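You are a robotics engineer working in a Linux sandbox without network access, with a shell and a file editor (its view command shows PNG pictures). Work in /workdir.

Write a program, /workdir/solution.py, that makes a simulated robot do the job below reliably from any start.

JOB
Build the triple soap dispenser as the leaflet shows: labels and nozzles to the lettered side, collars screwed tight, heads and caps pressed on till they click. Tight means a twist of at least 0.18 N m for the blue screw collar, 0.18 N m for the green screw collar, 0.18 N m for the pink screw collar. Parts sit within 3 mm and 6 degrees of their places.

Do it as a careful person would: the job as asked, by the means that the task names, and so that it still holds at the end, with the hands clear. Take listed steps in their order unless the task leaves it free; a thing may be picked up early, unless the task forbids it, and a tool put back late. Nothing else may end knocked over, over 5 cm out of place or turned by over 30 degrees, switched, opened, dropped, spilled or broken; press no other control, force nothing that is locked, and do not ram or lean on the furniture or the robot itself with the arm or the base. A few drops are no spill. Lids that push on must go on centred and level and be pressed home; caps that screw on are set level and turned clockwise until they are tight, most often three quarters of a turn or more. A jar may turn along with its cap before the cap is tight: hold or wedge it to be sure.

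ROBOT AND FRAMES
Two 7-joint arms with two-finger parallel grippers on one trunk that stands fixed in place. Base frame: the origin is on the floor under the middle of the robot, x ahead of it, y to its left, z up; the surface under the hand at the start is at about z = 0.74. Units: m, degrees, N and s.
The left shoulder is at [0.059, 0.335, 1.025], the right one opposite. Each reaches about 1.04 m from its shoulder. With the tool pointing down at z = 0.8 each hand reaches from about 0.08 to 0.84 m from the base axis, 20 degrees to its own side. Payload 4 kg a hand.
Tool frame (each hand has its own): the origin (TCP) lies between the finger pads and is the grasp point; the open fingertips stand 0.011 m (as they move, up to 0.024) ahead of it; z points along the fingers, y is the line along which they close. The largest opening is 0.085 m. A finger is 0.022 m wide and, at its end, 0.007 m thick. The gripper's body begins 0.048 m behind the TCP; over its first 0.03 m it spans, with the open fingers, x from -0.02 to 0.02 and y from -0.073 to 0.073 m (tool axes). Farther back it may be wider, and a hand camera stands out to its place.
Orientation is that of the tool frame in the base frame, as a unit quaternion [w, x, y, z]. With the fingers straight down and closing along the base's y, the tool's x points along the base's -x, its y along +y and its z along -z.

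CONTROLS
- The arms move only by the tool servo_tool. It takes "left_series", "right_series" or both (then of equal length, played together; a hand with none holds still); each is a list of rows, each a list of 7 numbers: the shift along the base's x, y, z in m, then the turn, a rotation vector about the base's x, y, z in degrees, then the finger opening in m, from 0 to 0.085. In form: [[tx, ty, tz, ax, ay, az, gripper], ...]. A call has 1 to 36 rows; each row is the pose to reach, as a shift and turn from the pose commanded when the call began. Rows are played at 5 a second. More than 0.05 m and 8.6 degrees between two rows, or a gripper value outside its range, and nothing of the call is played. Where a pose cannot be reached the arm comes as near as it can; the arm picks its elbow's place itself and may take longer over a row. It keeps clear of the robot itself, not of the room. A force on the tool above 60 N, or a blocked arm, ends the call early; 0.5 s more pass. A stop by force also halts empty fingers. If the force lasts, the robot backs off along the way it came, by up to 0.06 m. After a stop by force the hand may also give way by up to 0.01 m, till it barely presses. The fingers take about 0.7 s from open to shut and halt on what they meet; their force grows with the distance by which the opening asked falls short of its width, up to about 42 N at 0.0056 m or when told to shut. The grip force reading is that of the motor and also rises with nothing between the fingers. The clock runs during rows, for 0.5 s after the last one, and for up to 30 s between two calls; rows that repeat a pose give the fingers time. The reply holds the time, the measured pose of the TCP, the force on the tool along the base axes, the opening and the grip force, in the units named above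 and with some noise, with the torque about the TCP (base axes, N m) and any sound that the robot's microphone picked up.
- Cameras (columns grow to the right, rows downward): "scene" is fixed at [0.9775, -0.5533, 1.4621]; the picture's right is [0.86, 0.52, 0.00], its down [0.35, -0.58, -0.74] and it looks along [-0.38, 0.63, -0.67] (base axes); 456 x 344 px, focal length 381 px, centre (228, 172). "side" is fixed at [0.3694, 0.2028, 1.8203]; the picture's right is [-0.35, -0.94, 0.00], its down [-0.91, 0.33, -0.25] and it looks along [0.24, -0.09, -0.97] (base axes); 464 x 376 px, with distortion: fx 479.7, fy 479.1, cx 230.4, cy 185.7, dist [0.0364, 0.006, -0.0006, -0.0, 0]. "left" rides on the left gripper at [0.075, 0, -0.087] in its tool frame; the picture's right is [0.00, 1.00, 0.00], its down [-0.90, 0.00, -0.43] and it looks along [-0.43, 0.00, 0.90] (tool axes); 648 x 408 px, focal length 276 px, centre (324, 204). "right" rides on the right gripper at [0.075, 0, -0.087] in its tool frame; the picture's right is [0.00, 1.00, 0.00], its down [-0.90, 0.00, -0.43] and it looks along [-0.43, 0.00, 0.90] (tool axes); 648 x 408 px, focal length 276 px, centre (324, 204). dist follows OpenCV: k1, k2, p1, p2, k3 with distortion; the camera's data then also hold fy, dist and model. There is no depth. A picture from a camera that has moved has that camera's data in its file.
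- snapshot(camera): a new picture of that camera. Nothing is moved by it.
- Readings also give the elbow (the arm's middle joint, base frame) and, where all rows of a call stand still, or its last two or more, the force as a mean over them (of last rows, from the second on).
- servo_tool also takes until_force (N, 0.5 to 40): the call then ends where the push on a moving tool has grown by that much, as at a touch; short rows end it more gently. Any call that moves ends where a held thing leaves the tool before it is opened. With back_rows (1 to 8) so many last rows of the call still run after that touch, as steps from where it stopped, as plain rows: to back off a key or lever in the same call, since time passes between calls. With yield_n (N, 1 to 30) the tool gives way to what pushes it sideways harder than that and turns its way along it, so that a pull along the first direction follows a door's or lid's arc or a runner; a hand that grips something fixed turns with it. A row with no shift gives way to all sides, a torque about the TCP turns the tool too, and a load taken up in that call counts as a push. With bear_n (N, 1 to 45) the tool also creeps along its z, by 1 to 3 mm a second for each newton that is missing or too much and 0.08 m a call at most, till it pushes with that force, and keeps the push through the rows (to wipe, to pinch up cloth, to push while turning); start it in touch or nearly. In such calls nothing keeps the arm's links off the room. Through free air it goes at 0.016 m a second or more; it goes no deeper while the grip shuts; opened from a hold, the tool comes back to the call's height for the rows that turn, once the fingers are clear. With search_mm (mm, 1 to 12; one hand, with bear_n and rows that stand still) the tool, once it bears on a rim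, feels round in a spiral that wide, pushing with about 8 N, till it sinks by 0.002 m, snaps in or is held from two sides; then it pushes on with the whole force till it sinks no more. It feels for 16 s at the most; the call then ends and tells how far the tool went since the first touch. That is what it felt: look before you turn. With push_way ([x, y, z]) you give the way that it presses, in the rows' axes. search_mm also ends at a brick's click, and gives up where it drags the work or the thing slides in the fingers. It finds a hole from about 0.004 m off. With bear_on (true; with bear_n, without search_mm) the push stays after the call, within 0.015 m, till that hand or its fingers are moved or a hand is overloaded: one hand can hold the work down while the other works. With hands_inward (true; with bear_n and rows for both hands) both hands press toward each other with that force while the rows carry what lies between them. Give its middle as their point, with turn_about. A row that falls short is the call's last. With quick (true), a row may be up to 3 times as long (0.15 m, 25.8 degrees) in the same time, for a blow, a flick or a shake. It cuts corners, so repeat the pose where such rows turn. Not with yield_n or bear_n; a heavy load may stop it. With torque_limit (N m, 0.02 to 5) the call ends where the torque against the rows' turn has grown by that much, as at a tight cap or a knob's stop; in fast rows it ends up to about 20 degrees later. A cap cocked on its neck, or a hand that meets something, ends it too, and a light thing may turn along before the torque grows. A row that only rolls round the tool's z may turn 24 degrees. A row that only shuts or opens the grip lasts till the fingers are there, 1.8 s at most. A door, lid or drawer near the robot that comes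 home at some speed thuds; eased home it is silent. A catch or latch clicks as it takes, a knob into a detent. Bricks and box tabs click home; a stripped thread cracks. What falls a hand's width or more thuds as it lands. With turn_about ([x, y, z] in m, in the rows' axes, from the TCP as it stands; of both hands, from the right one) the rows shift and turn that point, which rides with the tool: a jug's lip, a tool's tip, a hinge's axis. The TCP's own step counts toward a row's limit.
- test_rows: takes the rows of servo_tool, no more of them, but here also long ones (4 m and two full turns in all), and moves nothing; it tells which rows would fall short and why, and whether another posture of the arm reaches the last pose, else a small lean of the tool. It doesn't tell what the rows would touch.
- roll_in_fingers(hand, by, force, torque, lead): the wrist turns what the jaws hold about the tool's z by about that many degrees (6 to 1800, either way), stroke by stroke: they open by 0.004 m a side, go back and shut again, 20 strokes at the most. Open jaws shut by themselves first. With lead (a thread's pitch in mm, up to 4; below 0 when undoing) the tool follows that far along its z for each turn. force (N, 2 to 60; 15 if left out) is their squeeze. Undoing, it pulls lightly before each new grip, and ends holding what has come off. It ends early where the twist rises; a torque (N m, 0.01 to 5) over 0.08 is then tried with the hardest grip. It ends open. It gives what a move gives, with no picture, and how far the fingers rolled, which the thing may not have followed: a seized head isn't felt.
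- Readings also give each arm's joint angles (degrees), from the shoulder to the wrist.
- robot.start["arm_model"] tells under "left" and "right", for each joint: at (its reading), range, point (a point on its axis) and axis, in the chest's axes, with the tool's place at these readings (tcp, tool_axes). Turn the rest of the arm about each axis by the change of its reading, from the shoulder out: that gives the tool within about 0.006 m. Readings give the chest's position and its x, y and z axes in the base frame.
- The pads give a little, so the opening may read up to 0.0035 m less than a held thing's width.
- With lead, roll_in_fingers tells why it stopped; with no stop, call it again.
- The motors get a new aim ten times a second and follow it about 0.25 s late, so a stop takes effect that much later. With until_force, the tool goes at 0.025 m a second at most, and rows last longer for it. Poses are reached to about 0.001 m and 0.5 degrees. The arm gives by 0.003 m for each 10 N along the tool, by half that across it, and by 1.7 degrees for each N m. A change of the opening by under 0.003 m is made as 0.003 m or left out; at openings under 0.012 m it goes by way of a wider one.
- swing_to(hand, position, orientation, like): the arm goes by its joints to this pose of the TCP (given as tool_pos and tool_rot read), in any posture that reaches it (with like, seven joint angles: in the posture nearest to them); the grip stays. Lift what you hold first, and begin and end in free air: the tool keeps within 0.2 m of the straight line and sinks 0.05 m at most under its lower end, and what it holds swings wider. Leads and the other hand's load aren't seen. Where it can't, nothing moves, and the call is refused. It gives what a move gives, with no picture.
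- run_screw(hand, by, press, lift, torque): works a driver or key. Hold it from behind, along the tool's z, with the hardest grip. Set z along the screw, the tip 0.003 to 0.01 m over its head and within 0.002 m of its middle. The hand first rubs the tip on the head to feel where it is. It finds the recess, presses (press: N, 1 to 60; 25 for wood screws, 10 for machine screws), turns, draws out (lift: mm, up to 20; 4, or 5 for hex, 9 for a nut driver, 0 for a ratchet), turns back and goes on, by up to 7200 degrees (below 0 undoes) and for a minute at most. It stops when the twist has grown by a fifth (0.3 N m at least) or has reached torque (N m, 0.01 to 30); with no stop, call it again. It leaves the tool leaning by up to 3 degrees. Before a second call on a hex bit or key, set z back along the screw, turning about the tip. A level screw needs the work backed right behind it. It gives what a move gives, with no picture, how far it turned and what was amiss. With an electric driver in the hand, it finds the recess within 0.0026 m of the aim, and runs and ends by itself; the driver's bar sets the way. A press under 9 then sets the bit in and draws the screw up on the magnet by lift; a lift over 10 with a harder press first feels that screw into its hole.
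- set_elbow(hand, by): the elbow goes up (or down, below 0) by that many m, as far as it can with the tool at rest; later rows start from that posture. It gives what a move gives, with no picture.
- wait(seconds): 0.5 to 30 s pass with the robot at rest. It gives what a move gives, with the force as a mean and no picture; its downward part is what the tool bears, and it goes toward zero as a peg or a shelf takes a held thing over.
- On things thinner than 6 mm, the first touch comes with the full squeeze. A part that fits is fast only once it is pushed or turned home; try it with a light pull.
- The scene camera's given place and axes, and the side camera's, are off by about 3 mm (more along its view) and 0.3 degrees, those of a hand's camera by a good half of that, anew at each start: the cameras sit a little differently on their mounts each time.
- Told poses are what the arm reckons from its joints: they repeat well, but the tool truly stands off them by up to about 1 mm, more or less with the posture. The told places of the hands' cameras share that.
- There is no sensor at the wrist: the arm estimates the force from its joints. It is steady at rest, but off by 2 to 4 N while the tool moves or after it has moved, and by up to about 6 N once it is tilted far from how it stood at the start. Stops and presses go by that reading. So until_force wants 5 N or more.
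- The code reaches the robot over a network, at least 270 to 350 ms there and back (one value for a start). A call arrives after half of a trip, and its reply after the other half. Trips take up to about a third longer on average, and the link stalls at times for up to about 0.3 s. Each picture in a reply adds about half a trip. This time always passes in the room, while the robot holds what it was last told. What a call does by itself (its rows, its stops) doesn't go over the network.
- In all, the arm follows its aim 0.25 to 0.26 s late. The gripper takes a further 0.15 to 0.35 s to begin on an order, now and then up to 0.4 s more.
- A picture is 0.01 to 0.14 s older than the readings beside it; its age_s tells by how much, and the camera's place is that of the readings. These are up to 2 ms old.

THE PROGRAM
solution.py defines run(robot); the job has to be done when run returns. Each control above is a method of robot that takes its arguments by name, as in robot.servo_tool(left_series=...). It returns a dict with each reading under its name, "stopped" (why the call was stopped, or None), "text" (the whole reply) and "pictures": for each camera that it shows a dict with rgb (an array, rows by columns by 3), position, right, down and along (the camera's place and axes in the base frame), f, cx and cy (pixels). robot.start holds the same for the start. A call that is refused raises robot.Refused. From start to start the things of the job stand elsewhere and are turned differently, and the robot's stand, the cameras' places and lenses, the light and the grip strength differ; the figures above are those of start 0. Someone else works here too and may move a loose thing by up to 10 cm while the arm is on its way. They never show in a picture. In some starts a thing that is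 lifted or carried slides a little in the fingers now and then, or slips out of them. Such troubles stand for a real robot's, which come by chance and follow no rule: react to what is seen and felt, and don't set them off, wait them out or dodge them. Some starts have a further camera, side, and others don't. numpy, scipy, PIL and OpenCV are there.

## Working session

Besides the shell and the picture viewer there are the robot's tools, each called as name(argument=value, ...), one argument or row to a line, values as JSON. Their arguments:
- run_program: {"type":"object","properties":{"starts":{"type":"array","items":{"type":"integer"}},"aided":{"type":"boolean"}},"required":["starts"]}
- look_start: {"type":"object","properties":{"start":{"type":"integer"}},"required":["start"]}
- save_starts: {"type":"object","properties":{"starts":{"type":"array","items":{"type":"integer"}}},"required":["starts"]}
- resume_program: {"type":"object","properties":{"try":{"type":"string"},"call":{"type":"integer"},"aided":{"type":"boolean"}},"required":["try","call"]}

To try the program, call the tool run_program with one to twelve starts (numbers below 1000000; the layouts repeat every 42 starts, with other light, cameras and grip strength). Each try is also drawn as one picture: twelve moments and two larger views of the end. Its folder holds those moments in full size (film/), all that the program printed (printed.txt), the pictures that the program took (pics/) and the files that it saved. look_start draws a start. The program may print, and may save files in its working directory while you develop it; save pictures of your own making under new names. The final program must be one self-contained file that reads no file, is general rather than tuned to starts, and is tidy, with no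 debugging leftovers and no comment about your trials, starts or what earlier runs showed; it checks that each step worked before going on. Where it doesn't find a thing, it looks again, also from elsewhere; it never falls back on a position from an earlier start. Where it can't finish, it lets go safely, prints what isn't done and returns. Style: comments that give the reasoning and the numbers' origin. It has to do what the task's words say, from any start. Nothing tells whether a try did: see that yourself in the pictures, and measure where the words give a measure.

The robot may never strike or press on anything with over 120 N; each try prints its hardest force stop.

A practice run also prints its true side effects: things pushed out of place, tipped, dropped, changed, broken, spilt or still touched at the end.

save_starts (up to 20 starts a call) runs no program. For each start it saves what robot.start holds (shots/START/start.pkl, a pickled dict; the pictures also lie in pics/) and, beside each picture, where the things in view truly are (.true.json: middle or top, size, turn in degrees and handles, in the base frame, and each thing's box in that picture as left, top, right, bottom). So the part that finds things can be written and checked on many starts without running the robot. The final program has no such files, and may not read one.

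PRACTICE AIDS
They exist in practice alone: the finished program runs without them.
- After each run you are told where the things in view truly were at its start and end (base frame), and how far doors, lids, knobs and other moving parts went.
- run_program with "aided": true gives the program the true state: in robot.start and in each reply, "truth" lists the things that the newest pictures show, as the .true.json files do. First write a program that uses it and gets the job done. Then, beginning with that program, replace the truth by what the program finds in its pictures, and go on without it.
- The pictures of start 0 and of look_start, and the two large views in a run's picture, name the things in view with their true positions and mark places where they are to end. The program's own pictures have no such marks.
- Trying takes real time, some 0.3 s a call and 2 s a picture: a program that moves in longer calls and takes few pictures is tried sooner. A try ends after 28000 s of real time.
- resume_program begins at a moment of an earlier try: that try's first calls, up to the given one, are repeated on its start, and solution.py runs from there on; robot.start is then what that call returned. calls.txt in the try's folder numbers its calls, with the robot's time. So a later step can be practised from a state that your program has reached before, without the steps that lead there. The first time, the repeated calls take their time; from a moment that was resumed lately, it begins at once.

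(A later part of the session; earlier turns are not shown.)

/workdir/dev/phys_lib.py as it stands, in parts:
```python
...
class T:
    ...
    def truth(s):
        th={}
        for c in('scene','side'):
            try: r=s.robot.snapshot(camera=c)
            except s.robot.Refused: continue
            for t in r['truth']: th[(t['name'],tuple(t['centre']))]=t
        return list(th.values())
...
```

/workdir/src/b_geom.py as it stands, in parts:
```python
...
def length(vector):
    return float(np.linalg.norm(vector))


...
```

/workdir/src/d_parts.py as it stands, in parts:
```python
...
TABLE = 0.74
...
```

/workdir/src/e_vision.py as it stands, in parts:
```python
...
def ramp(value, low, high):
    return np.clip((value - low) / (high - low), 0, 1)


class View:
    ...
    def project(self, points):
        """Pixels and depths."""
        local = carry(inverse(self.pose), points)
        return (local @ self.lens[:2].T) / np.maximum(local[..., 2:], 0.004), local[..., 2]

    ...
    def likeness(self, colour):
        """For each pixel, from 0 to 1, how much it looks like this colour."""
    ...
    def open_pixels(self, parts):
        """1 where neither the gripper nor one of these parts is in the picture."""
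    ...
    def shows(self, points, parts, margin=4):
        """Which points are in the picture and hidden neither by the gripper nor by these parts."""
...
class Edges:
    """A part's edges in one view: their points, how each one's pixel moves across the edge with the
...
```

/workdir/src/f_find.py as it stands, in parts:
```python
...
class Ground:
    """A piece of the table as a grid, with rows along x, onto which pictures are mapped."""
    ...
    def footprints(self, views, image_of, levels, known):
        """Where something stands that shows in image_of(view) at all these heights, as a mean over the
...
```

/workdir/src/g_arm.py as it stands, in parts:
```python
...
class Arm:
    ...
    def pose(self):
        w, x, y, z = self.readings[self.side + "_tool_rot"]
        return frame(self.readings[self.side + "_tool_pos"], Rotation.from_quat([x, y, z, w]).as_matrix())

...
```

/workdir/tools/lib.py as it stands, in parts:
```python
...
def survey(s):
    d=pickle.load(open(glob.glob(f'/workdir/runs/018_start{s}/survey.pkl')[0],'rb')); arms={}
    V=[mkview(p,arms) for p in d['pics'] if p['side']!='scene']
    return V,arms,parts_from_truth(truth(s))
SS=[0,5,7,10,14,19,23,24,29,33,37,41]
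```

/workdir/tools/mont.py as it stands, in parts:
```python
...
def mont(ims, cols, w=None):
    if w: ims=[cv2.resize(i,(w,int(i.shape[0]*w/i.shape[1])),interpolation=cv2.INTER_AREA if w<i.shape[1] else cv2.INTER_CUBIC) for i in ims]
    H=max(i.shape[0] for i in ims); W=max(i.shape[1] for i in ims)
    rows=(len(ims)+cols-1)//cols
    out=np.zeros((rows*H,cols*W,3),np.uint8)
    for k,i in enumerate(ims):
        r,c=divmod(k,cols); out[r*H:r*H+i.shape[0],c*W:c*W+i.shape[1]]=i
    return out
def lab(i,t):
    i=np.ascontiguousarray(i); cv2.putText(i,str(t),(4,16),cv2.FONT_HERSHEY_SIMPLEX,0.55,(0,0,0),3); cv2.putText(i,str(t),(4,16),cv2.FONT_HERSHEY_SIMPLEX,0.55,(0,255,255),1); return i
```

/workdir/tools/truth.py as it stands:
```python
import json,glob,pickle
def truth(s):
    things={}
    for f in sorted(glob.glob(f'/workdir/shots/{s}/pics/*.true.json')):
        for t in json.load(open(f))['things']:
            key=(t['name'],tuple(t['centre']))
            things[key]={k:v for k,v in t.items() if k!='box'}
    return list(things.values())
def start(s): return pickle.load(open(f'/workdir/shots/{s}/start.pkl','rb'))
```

```bash
cd /workdir && cat tools/lib.py tools/t_find.py tools/build.sh tools/mont.py dev/truthworld.py dev/survey.py dev/phys_lib.py dev/phys1.py dev/phys2.py tools/planall.py
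```

```text
import sys,time,glob,pickle,os; sys.path.insert(0,'/workdir/tools')
from truth import *
from mont import *
VERB=[0]
def log(*a):
    if VERB[0]: print('    ',*a)
for f in sorted(glob.glob('/workdir/src/*.py'))+['/workdir/dev/truthworld.py']: exec(compile(open(f).read(),f,'exec'))
class FakeArm:
    def __init__(s): s.mount=np.eye(4)
def mkview(p,arms):
    if p['side']=='scene': return View(p)
    a=arms.setdefault(p['side'],FakeArm()); a.pose=p['tool']; a.width=p['width']; v=View(p,a); v.raw=p['rgb']; v.side=p['side']; v.tag=p.get('tag'); return v
def survey(s):
    d=pickle.load(open(glob.glob(f'/workdir/runs/018_start{s}/survey.pkl')[0],'rb')); arms={}
    V=[mkview(p,arms) for p in d['pics'] if p['side']!='scene']
    return V,arms,parts_from_truth(truth(s))
SS=[0,5,7,10,14,19,23,24,29,33,37,41]
exec(open('/workdir/tools/lib.py').read())
VERB[0]=int(os.environ.get('V',0))
for s in map(int,sys.argv[1:]):
    V,arms,T=survey(s); SV=[v for v in V if v.tag=='survey']; t0=time.time()
    parts=[Part(c+' bottle',BOTTLE,None,c) for c in COLOURS]+[Part('rack',RACK,None,'wood'),Part('stand',STAND,None,'dark'),Part('yoke',YOKE,None,'dark')]+[Part(c+' collar',COLLAR,None,c) for c in COLOURS]+[Part(c+' head',HEAD,None,c) for c in COLOURS]+[Part(f'cap{k}',CAP,None,'black') for k in(0,1)]
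    known=[]; out=[]
    for p in parts:
        if locate(p,SV,known): known.append(p)
        else: out.append('MISSING '+p.name)
    t1=time.time()
    for p in known:
        if p.kind in(BOTTLE,STAND) and not read_front(p,SV,known): out.append('NOFRONT '+p.name)
    for p in known:
        t=min((q for q in T.values() if q.kind is p.kind and (q.colour in(None,p.colour))),key=lambda q:length(q.pose[:2,3]-p.pose[:2,3]))
        e=length(t.pose[:2,3]-p.pose[:2,3])*1e3; y=wrap(yaw_of(p.pose)-yaw_of(t.pose),p.kind.period) if p.kind.period else 0
        out.append(f'{e:.1f}/{y:.0f}' if e<4 and abs(y)<6 else f'BAD {p.name} {e:.1f}/{y:.0f}')
    print(s,' '.join(out),round(t1-t0,1),flush=True)
#!/bin/bash
# usage: build.sh [extra files appended]
cd /workdir
python3 - "$@" <<'PY'
import sys,glob
parts=[open(f).read().strip('\n') for f in sorted(glob.glob('src/*.py'))+sys.argv[1:]]
open('solution.py','w').write('\n\n\n'.join(parts)+'\n')
PY
python3 -m py_compile solution.py
import sys, numpy as np, cv2, pickle
def mont(ims, cols, w=None):
    if w: ims=[cv2.resize(i,(w,int(i.shape[0]*w/i.shape[1])),interpolation=cv2.INTER_AREA if w<i.shape[1] else cv2.INTER_CUBIC) for i in ims]
    H=max(i.shape[0] for i in ims); W=max(i.shape[1] for i in ims)
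    rows=(len(ims)+cols-1)//cols
    out=np.zeros((rows*H,cols*W,3),np.uint8)
    for k,i in enumerate(ims):
        r,c=divmod(k,cols); out[r*H:r*H+i.shape[0],c*W:c*W+i.shape[1]]=i
    return out
def lab(i,t):
    i=np.ascontiguousarray(i); cv2.putText(i,str(t),(4,16),cv2.FONT_HERSHEY_SIMPLEX,0.55,(0,0,0),3); cv2.putText(i,str(t),(4,16),cv2.FONT_HERSHEY_SIMPLEX,0.55,(0,255,255),1); return i
def parts_from_truth(things):
    P={}
    caps=ins=0
    for t in things:
        n=t['name']; c=t['centre']; z=t['foot_top_z'][0]
        pose=upright(c[0],c[1],z,t['yaw'])
        col=n.split()[0] if n.split()[0] in COLOURS else None
        if 'stand' in n: P['stand']=Part('stand',STAND,pose)
        elif 'bottle' in n: P[col+' bottle']=Part(col+' bottle',BOTTLE,pose,col)
        elif 'yoke' in n: P['yoke']=Part('yoke',YOKE,pose); P['trestle']=Part('trestle',TRESTLE,upright(c[0],c[1],TABLE,t['yaw']))
        elif 'lock' in n: P[f'cap{caps}']=Part(f'cap{caps}',CAP,pose); caps+=1
        elif 'insert' in n: P[f'insert{ins}']=Part(f'insert{ins}',INSERT,pose); ins+=1
        elif 'collar' in n: P[col+' collar']=Part(col+' collar',COLLAR,pose,col)
        elif 'head' in n: P[col+' head']=Part(col+' head',HEAD,pose@frame((0,0.012,0)),col)
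    I=[P[f'insert{k}'].pose[:3,3] for k in range(ins)]
    if len(I)==3:
        m=np.mean(I,0); d=max(I,key=lambda p:length(p-m))-m
        P['rack']=Part('rack',RACK,upright(m[0],m[1],TABLE,math.degrees(math.atan2(d[1],d[0]))))
    return P
def goals_for(P):
    S=P['stand'].pose; G=[]
    for c,x in zip(COLOURS,POCKETS): G.append((c+' bottle',S@frame((x/1e3,0,.008))))
    G.append(('yoke',S@frame((0,0,.0935))))
    for k,x in enumerate(POSTS): G.append((f'cap{k}',S@frame((x/1e3,0,.1015))))
    for k,x in enumerate(POCKETS): G.append((f'insert{k}',S@frame((x/1e3,0,.0425))))
    for c,x in zip(COLOURS,POCKETS): G.append((c+' collar',S@frame((x/1e3,0,.107))))
    for c,x in zip(COLOURS,POCKETS): G.append((c+' head',S@frame((x/1e3,0,.152))))
    return G
import pickle
def run(robot):
    rd=dict(robot.start)
    L,R=Arm(robot,'left',rd),Arm(robot,'right',rd)
    pics=[]; log=[]
    S=[t for t in robot.start['truth'] if 'stand' in t['name']][0]['centre']
    def look(a,g,tag):
        a.move(g); p=dict(robot.snapshot(camera=a.side)['pictures'][a.side]); p.update(tool=a.pose,side=a.side,width=a.width,tag=tag); pics.append(p)
        log.append((a.side,tag,rd['time_s'],round(a.roll(a.pose)),rd[a.side+'_joint angles'],rd[a.side+'_elbow']))
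    R.untwist(); R.park(); L.untwist()
    for a,o in((L,R),(R,L)):
        o.park(); s=a.sign
        for x,y,roll,tilt in [(.62,.42,40,12),(.62,.14,40,12),(.52,.14,115,0),(.52,.42,80,0),(.42,.42,170,10),(.42,.14,205,10)]:
            look(a,a.facing((x,s*y,1.02),roll,tilt),'survey')
        d=np.array(S[:2])-a.shoulder[:2]; at=a.shoulder[:2]+d*np.clip(length(d),.38,.62)/length(d)
        for roll in(290,205,120,35): look(a,a.facing((*at,.93),roll),'calib')
    R.park()
    p=dict(robot.snapshot(camera='scene')['pictures']['scene']); p.update(side='scene',tag='scene'); pics.append(p)
    pickle.dump(dict(pics=pics,start={k:v for k,v in robot.start.items() if k!='pictures'},log=log),open('survey.pkl','wb'))
import pickle
class T:
    def __init__(s,robot):
        s.robot=robot; s.rd=dict(robot.start)
        if 'arm_model' not in robot.start: robot.start['arm_model']={'left':{'point':[0,[.06,.335,0]]},'right':{'point':[0,[.06,-.335,0]]}}; print('no arm model')
        s.arms=[Arm(robot,k,s.rd) for k in('left','right')]
        for a in s.arms: a.opening=min(OPEN,a.width)
        s.n=0
    def truth(s):
        th={}
        for c in('scene','side'):
            try: r=s.robot.snapshot(camera=c)
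            except s.robot.Refused: continue
            for t in r['truth']: th[(t['name'],tuple(t['centre']))]=t
        return list(th.values())
    def snap(s,a,name):
        r=s.robot.snapshot(camera=a.side); p=dict(r['pictures'][a.side]); p.update(tool=a.pose,side=a.side,width=a.width,truth=r.get('truth'))
        pickle.dump(p,open(f'{name}.pkl','wb')); return r.get('truth')
    def rep(s,a,tag):
        r=s.rd; print(f"  {tag}: t={r['time_s']} p={r[a.side+'_tool_pos']} F={r[a.side+'_wrist_force']} M={r[a.side+'_torque']} w={a.width} g={r[a.side+'_grip_force']} {[l[:300] for l in r['text'].split(chr(10)) if not l.startswith(('left_','right_','chest','time','left joints','right joints'))]}")
    def park(s,a):
        at=(.44,.50,1.05) if a.sign>0 else (.40,-.60,1.05)
        g=tool_pose(at,a.bearing(at)+a.sign*np.clip(a.roll(a.pose),60,260))
        if length(a.pose[:3,3]-g[:3,3])>.03: a.move(g)
    def pick(s,P,n,goal,tilts=(0,15,-15,30,-30,45,-45)):
        p=P[n]; others=np.concatenate([q.cloud for q in P.values() if q is not p]); cz=others[:,2].max()+.015
        pl=plans(s.arms,p,goal,others,cz,tilts)[0]; a=pl.arm
        print(n,a.side,'cost',round(pl.cost,1),'tilt',round(math.degrees(math.acos(min(1,-pl.hold[2,2])))),'roll',round(a.roll(p.pose@pl.hold)),round(a.roll(pl.goal@pl.hold)))
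        for o in s.arms:
            if o is not a: s.park(o)
        g=p.pose@pl.hold; up=shifted(g,z=cz-p.pose[2,3]); a.opening=pl.opening
        a.move(up); s.snap(a,n+'_0')
        a.move(shifted(g,z=.03),within=.002); s.snap(a,n+'_1')
        a.move(g,step=.015); a.set_fingers(0); s.rep(a,'grip')
        grip=inverse(a.pose)@p.pose
        a.move(up,step=.03); s.snap(a,n+'_2')
        e=pl.goal@inverse(grip); a.move(shifted(e,z=cz-pl.goal[2,3])); s.snap(a,n+'_3')
        return a,e,pl,cz
    def fine(s,a,g):
        a.move(g,step=.01,within=.0005)
        print('   err',np.round((a.pose[:3,3]-g[:3,3])*1e3,1),np.round(turn_between(g,a.pose),2))
    def touch(s,a,g,f=8,**o):
        st=a.play(a.path([g],.004),until_force=f,**o); return st
    def show(s,th,key):
        for t in th or []:
            if key in t['name']: print('   truth',t['name'],t['centre'],t['yaw'],t['tilt'],t['foot_top_z'],{k:v for k,v in t.items() if k not in('name','centre','yaw','tilt','foot_top_z','size','box')})
def run(robot):
    s=T(robot); P=parts_from_truth(robot.start['truth']); G=goals_for(P)
    for n,goal in G[:9]:
        a,e,pl,cz=s.pick(P,n,goal); K=P[n].kind
        depth={BOTTLE:.022,YOKE:.027,CAP:.012,INSERT:.078}[K]
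        s.fine(a,shifted(e,z=depth+.012)); s.snap(a,n+'_4'); s.fine(a,shifted(e,z=depth+.003))
        s.touch(a,shifted(e,z=-.004)); s.rep(a,'touch'); print('   dz',round((a.pose[2,3]-e[2,3])*1e3,1))
        if K is CAP:
            for f in (15,25,35,45):
                a.play([a.pose]*8,bear_n=f,push_way=[0,0,-1]); s.rep(a,f'bear{f}'); print('   dz',round((a.pose[2,3]-e[2,3])*1e3,1))
                if 'click' in s.rd['text']: break
        a.set_fingers(K.width+.01); s.rep(a,'open')
        a.move(shifted(e,z=.05),step=.02); s.show(s.snap(a,n+'_5'),n[:8] if K is BOTTLE else n[:3]); print('   goal',np.round(pl.goal[:3,3],4),round(yaw_of(pl.goal)))
        a.move(shifted(e,z=cz-pl.goal[2,3])); P[n].pose=pl.goal
def run(robot):
    s=T(robot)
    P=parts_from_truth(s.truth()); P.pop('rack',0); P.pop('trestle',0)
    P['stand'].pose=upright(.4293,-.031,TABLE,10); P['rack']=Part('rack',RACK,upright(.565,-.342,TABLE,-116))
    G=goals_for(P)
    def tr(n):
        T=s.truth(); return [(t['name'][:8],t['centre'],t['yaw'],t['tilt'],t['foot_top_z']) for t in T if n.split()[0]+' pump' in t['name']][:1]+sorted({t['foot_top_z'][1] for t in T if 'insert' in t['name']})
    def brief(a): r=s.rd; return f"dz={(a.pose[2,3]-e[2,3])*1e3:.1f} F={r[a.side+'_wrist_force']} w={a.width} {[l[:30] for l in r['text'].split(chr(10)) if not l.startswith(('left','right','chest','time'))]}"
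    for k,((n,goal),tilt) in enumerate(zip(G[12:],(0,30,0))):
        a,e,pl,cz=s.pick(P,n,goal,tilts=(tilt,-tilt)); K=P[n].kind
        s.fine(a,shifted(e,z=.025)); s.snap(a,n+'_4'); s.fine(a,shifted(e,z=.0135))
        s.touch(a,shifted(e,z=-.01)); print(' touch',brief(a))
        if k==2:
            a.set_fingers(.036); print(tr(n)); a.move(shifted(a.pose,z=.025)); a.set_fingers(0); s.touch(a,shifted(a.pose,z=-.02)); print(' top',brief(a))
        for f in (12,18,24,30,38,45):
            a.play([a.pose]*6,bear_n=f,push_way=[0,0,-1]); print(' bear',f,brief(a))
            if 'heard' in s.rd['text']: break
        if k<2: a.set_fingers(.036)
        a.move(shifted(e,z=.06),step=.02); print(tr(n)); s.snap(a,n+'_5'); P[n].pose=goal
import sys,time; sys.path.insert(0,'/workdir/tools')
from truth import *
import glob
for f in sorted(glob.glob('/workdir/src/*.py'))+['/workdir/dev/truthworld.py']: exec(open(f).read())
class R: pass
for s in map(int,sys.argv[1:]):
    r=R(); r.start=start(s); arms=[Arm(r,k,r.start) for k in('left','right')]
    P=parts_from_truth(truth(s)); out=[]; t0=time.time()
    for n,g in goals_for(P):
        if n not in P: out.append('missing'); continue
        p=P[n]; others=np.concatenate([q.cloud for q in P.values() if q is not p])
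        L=plans(arms,p,g,others,others[:,2].max()+.015)
        if L:
            b=L[0]; tilt=round(math.degrees(math.acos(min(1,-b.hold[2,2])))); out.append(f'{b.arm.side[0]}{tilt}:{b.cost:.1f}'); p.pose=b.goal
        else: out.append('--'+n); p.pose=g
    print(s,' '.join(out),round(time.time()-t0),flush=True)
```

View /workdir/start0/pics/000_scene.png

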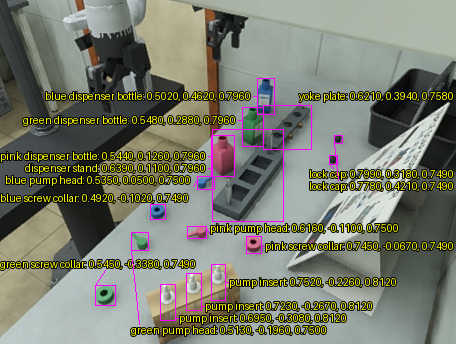

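```bash
cd /workdir && export OMP_NUM_THREADS=1 OPENBLAS_NUM_THREADS=1 && mkdir -p /tmp/v && cat > /tmp/v/a.py <<'E'
exec(open('/workdir/tools/lib.py').read())
s=int(sys.argv[1])
V,arms,T=survey(s); SV=[v for v in V if v.tag=='survey']
cv2.imwrite('/tmp/v/a.png',mont([lab(v.raw[...,::-1].copy(),f'{k} {v.side}') for k,v in enumerate(SV)],3,600))
E
python3 /tmp/v/a.py 0
```

```text
(no output)
```

View /tmp/v/a.png

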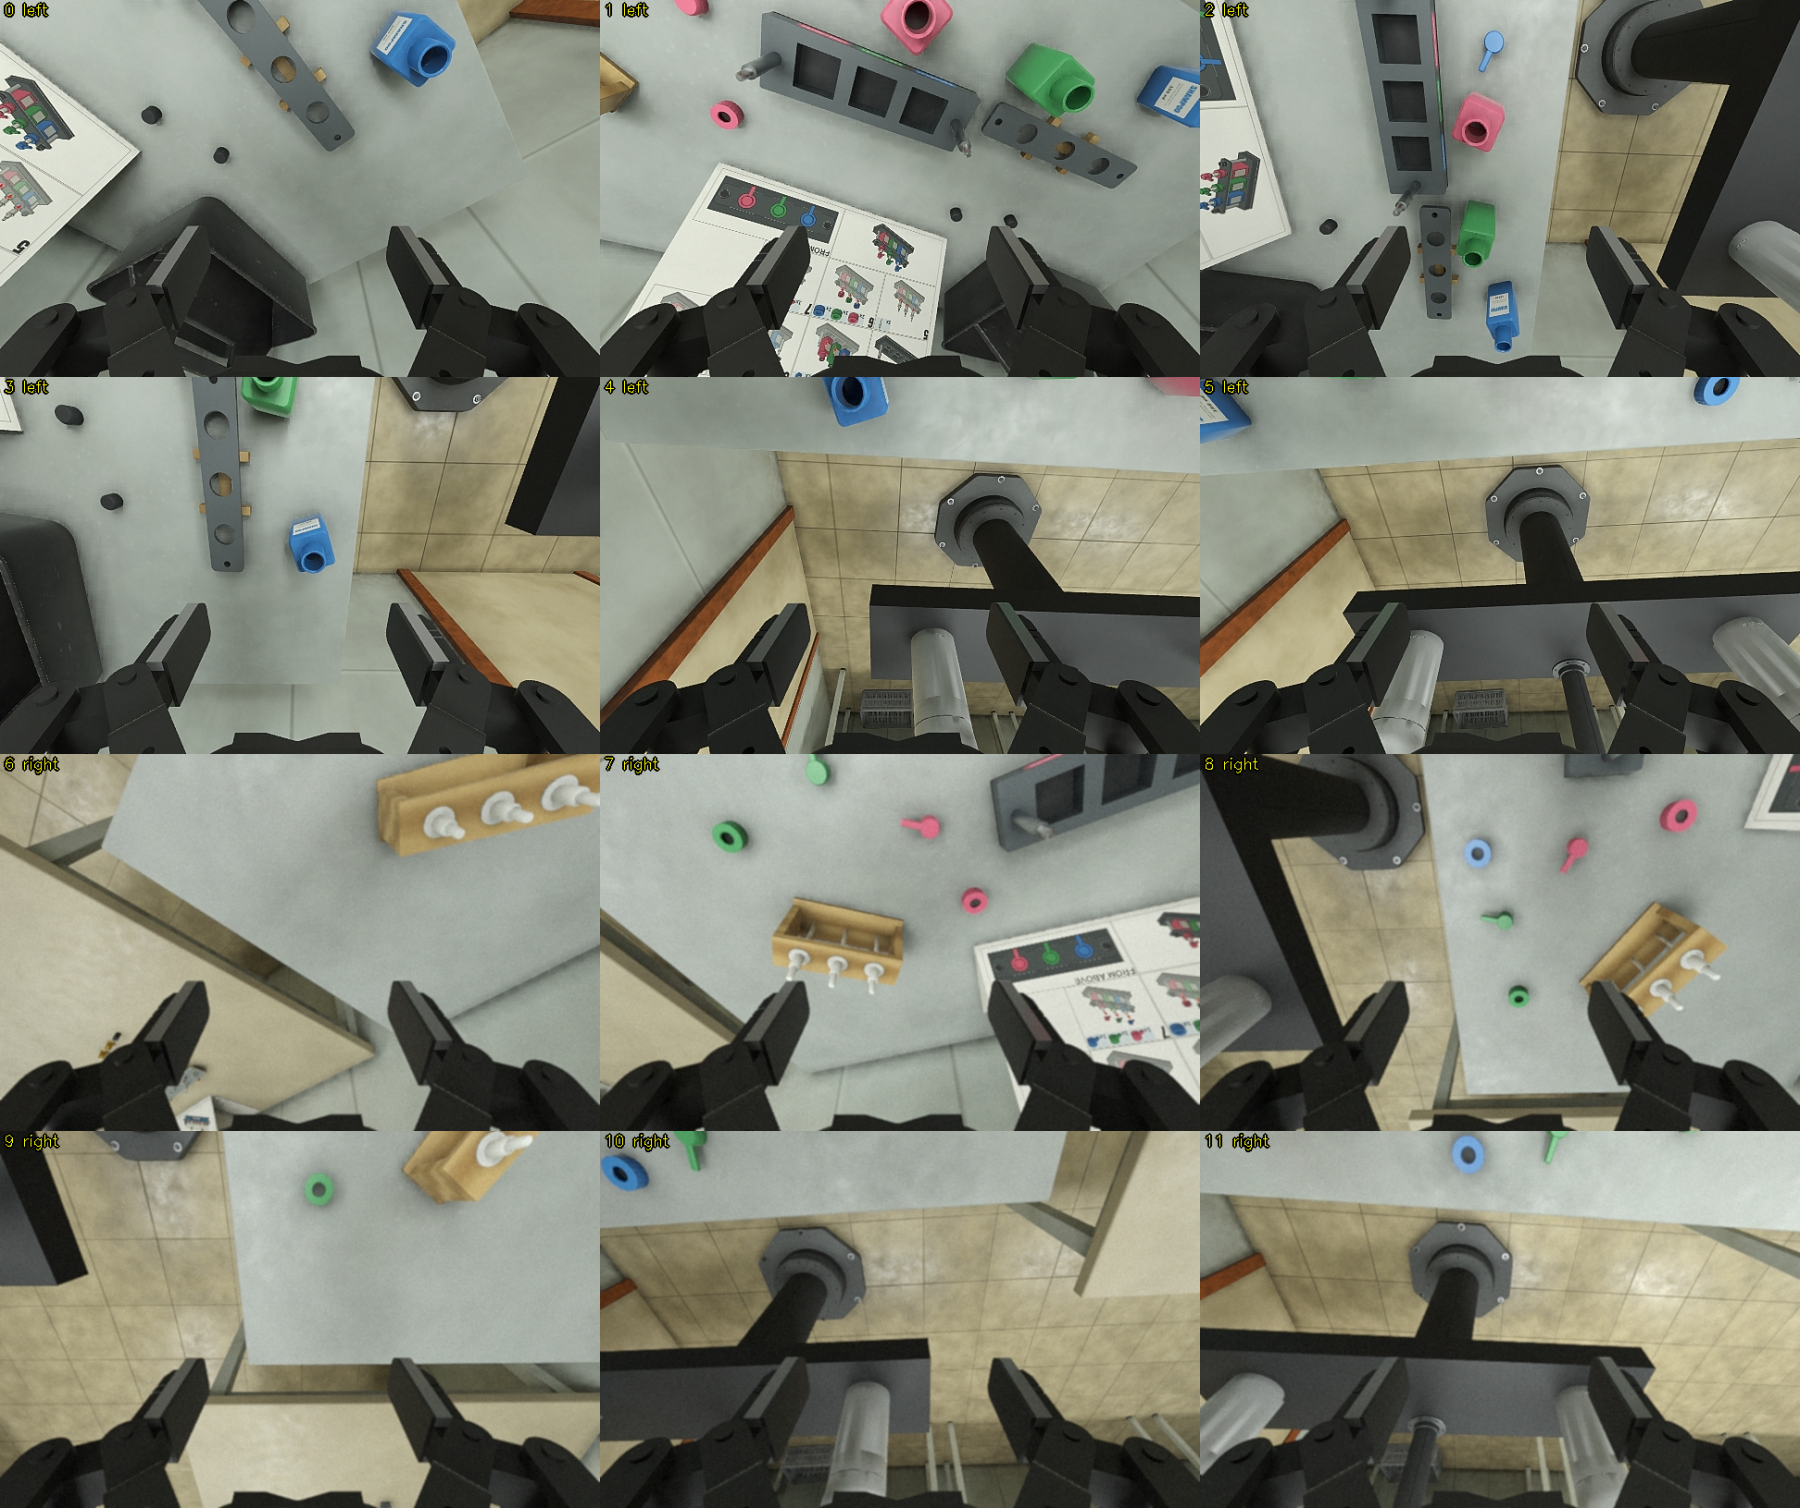

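```bash
cd /workdir && export OMP_NUM_THREADS=1 OPENBLAS_NUM_THREADS=1 && cat > /tmp/v/b.py <<'E'
exec(open('/workdir/tools/lib.py').read())
ims=[]
for s in map(int,sys.argv[1:]):
    V,arms,T=survey(s); SV=[v for v in V if v.tag=='survey']
    G=Ground()
    # median colour on table plane
    st=[];w=[]
    for v in SV:
        m=G.map(v,v.rgb,TABLE); f=G.map(v,v.open_pixels([]),TABLE)>0.9
        m[~f]=np.nan; st.append(m)
    med=np.nan_to_num(np.nanmedian(st,axis=0))
    ims.append(lab(np.uint8(np.clip(med*170,0,255))[::-1,::-1,::-1].copy(),s))
    for c,lv in(('dark',(2,29)),('wood',(5,89))):
        f,w=G.footprints(SV,lambda v:v.likeness(c),[TABLE+z/1e3 for z in lv],[])
        ims.append(np.uint8(np.dstack([f*255,f*255,np.where(w>0.02,f*255,120)]))[::-1,::-1].copy())
cv2.imwrite('/tmp/v/a.png',mont(ims,3))
E
python3 /tmp/v/b.py 0 5 14 33 2>&1 | grep -v Warn
```

```text
  med=np.nan_to_num(np.nanmedian(st,axis=0))
```

View /tmp/v/a.png

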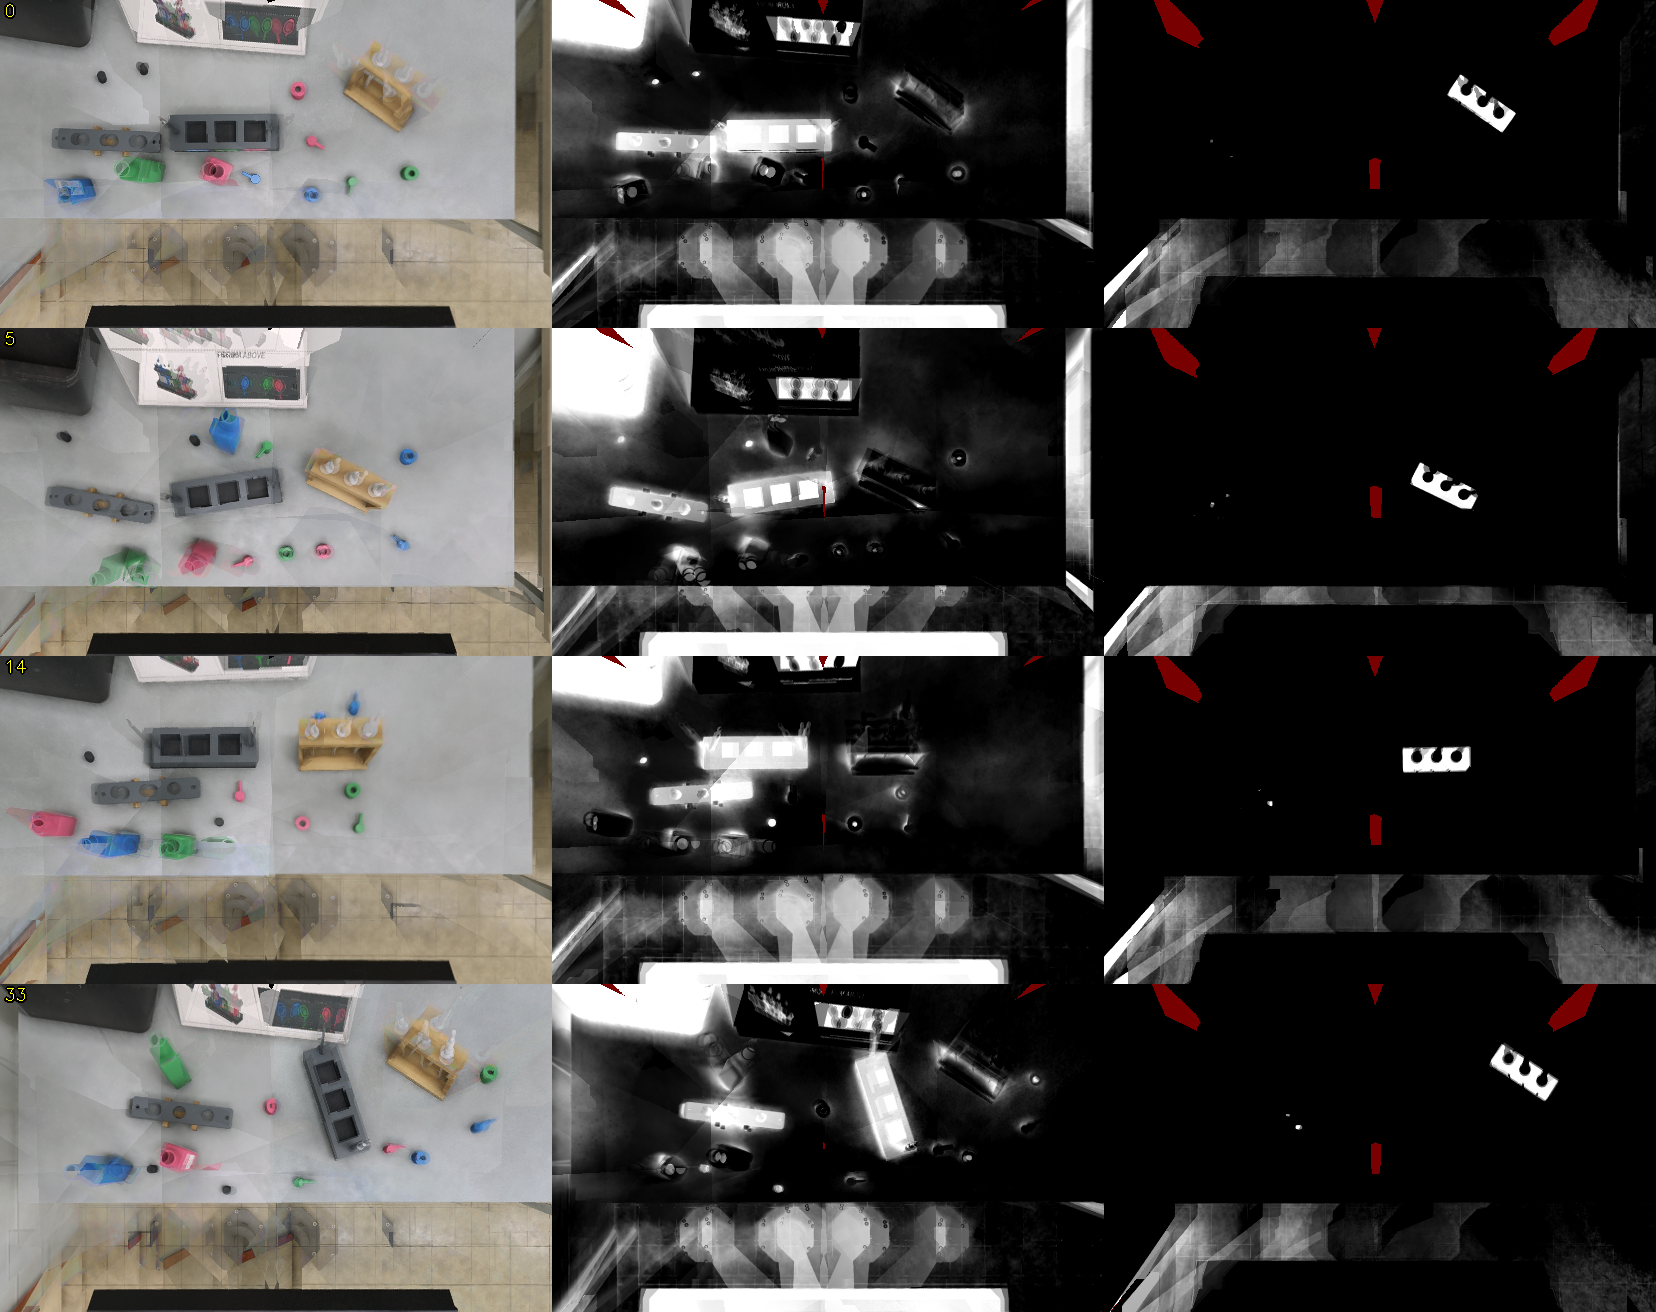

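```bash
cd /workdir && export OMP_NUM_THREADS=1 OPENBLAS_NUM_THREADS=1 && cat >> tools/lib.py <<'E'
def overlay(v,parts,focus=None,half=None,zoom=3,others=None,reach=3):
    im=np.uint8(np.clip(v.rgb*165,0,255))[...,::-1]
    if focus is None: x0=y0=0; x1,y1=v.size
    else:
        c=v.project(np.array([focus]))[0][0]; x0,y0=int(c[0]-half),int(c[1]-half); x1,y1=x0+2*half,y0+2*half
    M=np.array([[zoom,0,-x0*zoom+(zoom-1)/2],[0,zoom,-y0*zoom+(zoom-1)/2]],float)
    out=cv2.warpAffine(np.ascontiguousarray(im),M,(int((x1-x0)*zoom),int((y1-y0)*zoom)),flags=cv2.INTER_CUBIC)
    for p in parts:
        e=Edges(p,v,reach,parts if others is None else others)
        if len(e.off)==0: continue
        px=v.project(e.points)[0]@M[:,:2].T+M[:,2]
        for q,o,w in zip(px,e.off,e.weight):
            cv2.circle(out,(int(q[0]*16),int(q[1]*16)),20,(0,255,0) if abs(o)<1 and w>.3 else (0,255,255) if w<=.3 else (0,0,255),-1,cv2.LINE_AA,4)
    return out
E
cat > /tmp/v/c.py <<'E'
exec(open('/workdir/tools/lib.py').read())
ims=[]
for s in (0,5,14):
    V,arms,T=survey(s); SV=[v for v in V if v.tag=='survey']
    P=[T['rack']]+[T[f'insert{k}'] for k in range(3)]
    c=T['rack'].pose[:3,3]+(0,0,.06)
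    vs=sorted([v for v in V if v.shows(c[None],[],40)[0]],key=lambda v:length(v.pose[:3,3]-c))[:3]
    ims+=[overlay(v,P,c,100,2.6) for v in vs]
cv2.imwrite('/tmp/v/a.png',mont(ims,3))
for t in truth(0): print(t['name'],t['centre'],t['size'],t['yaw'],t['tilt'],t['foot_top_z'])
E
python3 /tmp/v/c.py
```

```text
dispenser stand [0.639, 0.11, 0.796] [0.26, 0.08, 0.113] -89.0 0 [0.74, 0.853]
blue dispenser bottle [0.502, 0.462, 0.796] [0.048, 0.048, 0.113] 18.0 0 [0.74, 0.853]
pump insert [0.752, -0.226, 0.812] [0.027, 0.027, 0.12] -125.0 0 [0.752, 0.872]
green dispenser bottle [0.548, 0.288, 0.796] [0.048, 0.048, 0.113] 78.0 0 [0.74, 0.853]
pump insert [0.723, -0.267, 0.812] [0.027, 0.027, 0.12] -125.0 0 [0.752, 0.872]
pink dispenser bottle [0.544, 0.126, 0.796] [0.048, 0.048, 0.113] 158.0 0 [0.74, 0.853]
pump insert [0.695, -0.308, 0.812] [0.027, 0.027, 0.12] -125.0 0 [0.752, 0.872]
yoke plate [0.621, 0.394, 0.758] [0.254, 0.048, 0.008] -92.0 0 [0.754, 0.762]
blue screw collar [0.492, -0.102, 0.749] [0.034, 0.034, 0.018] -97.0 0 [0.74, 0.758]
blue pump head [0.535, 0.05, 0.75] [0.024, 0.048, 0.02] 154.0 0 [0.74, 0.76]
green screw collar [0.545, -0.338, 0.749] [0.034, 0.034, 0.018] -135.0 0 [0.74, 0.758]
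green pump head [0.513, -0.196, 0.75] [0.024, 0.048, 0.02] -102.0 0 [0.74, 0.76]
pink screw collar [0.745, -0.067, 0.749] [0.034, 0.034, 0.018] -17.0 0 [0.74, 0.758]
pink pump head [0.616, -0.11, 0.75] [0.024, 0.048, 0.02] -32.0 0 [0.74, 0.76]
lock cap [0.799, 0.318, 0.749] [0.021, 0.021, 0.019] 87.0 0 [0.74, 0.759]
lock cap [0.778, 0.421, 0.749] [0.021, 0.021, 0.019] 14.0 0 [0.74, 0.759]
```

View /tmp/v/a.png

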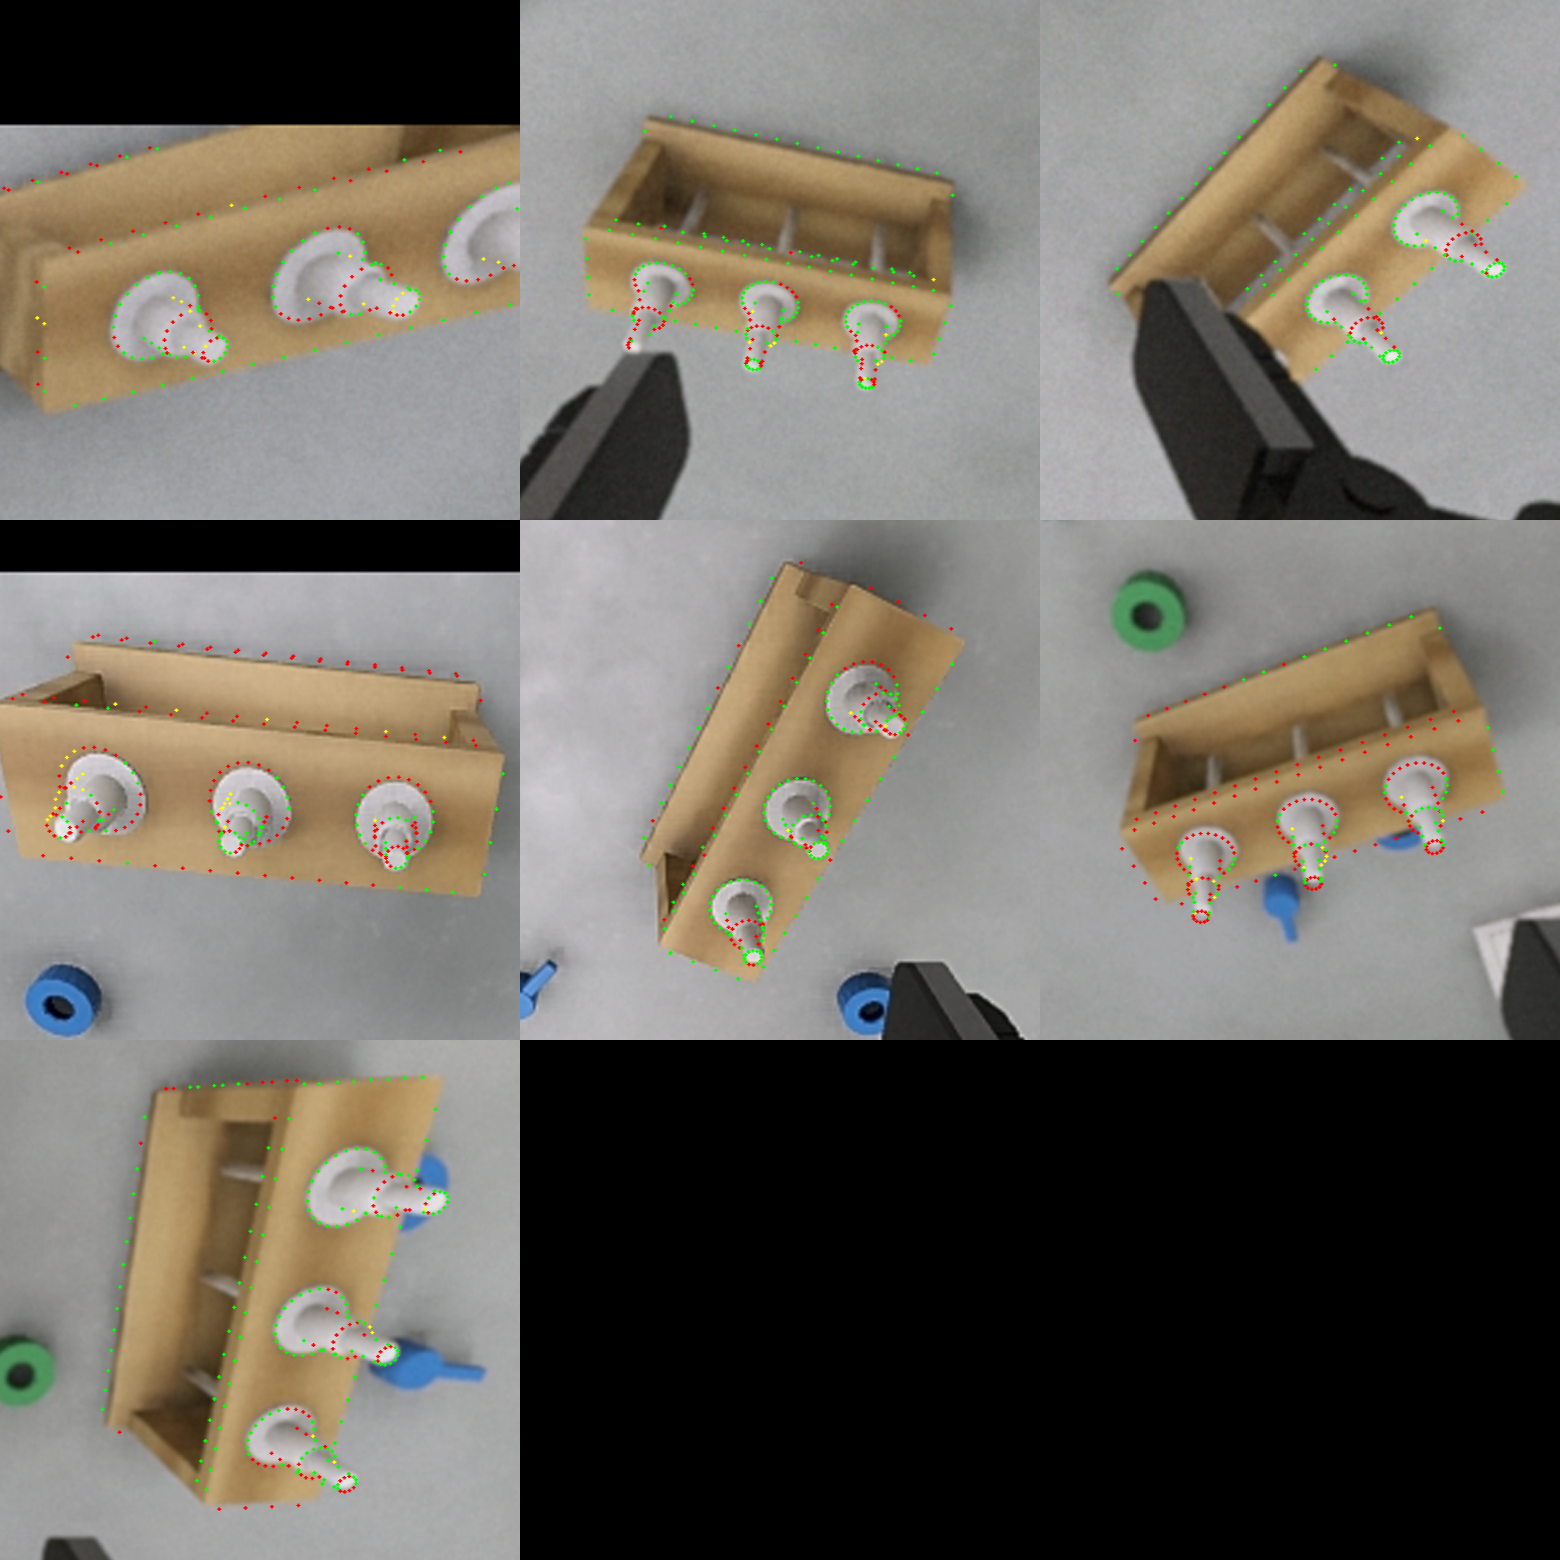

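```bash
cd /workdir && export OMP_NUM_THREADS=1 OPENBLAS_NUM_THREADS=1 && cat > /tmp/v/d.py <<'E'
exec(open('/workdir/tools/lib.py').read())
ims=[]
def bare(v):
    rgb=cv2.GaussianBlur(v.rgb,(0,0),0.7); hi,lo=rgb.max(2),rgb.min(2)
    return np.float32(ramp(hi,.55,.7)*ramp(-lo,-1.32,-1.2)*ramp(-(hi-lo)/hi,-.16,-.10))
for s in SS:
    V,arms,T=survey(s); SV=[v for v in V if v.tag=='survey']
    G=Ground((0.12,-.8,1.1,.8),.005)
    f,w=G.footprints(SV,bare,[TABLE],[])
    ims.append(lab(np.uint8(np.dstack([f*255,f*255,np.where(w>0.02,f*255,120)]))[::-1,::-1].copy(),s))
    row=f[:,np.abs(G.xy[0,:,1])<.5].mean(1); k=np.argmax(row>.5)
    print(s,round(G.xy[k,0,0],3),[round(f(p.pose[0,3] for p in T.values())-G.xy[k,0,0],3) for f in(min,max)])
cv2.imwrite('/tmp/v/a.png',mont(ims,3,600))
E
python3 /tmp/v/d.py
```

```text
0 0.435 [np.float64(0.057), np.float64(0.364)]
5 0.335 [np.float64(0.064), np.float64(0.366)]
7 0.385 [np.float64(0.035), np.float64(0.395)]
10 0.28 [np.float64(0.053), np.float64(0.357)]
14 0.435 [np.float64(0.072), np.float64(0.407)]
19 0.38 [np.float64(0.104), np.float64(0.41)]
23 0.235 [np.float64(0.035), np.float64(0.39)]
24 0.335 [np.float64(0.067), np.float64(0.38)]
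29 0.38 [np.float64(0.017), np.float64(0.496)]
33 0.435 [np.float64(0.03), np.float64(0.354)]
37 0.235 [np.float64(0.049), np.float64(0.386)]
41 0.285 [np.float64(0.034), np.float64(0.4)]
```

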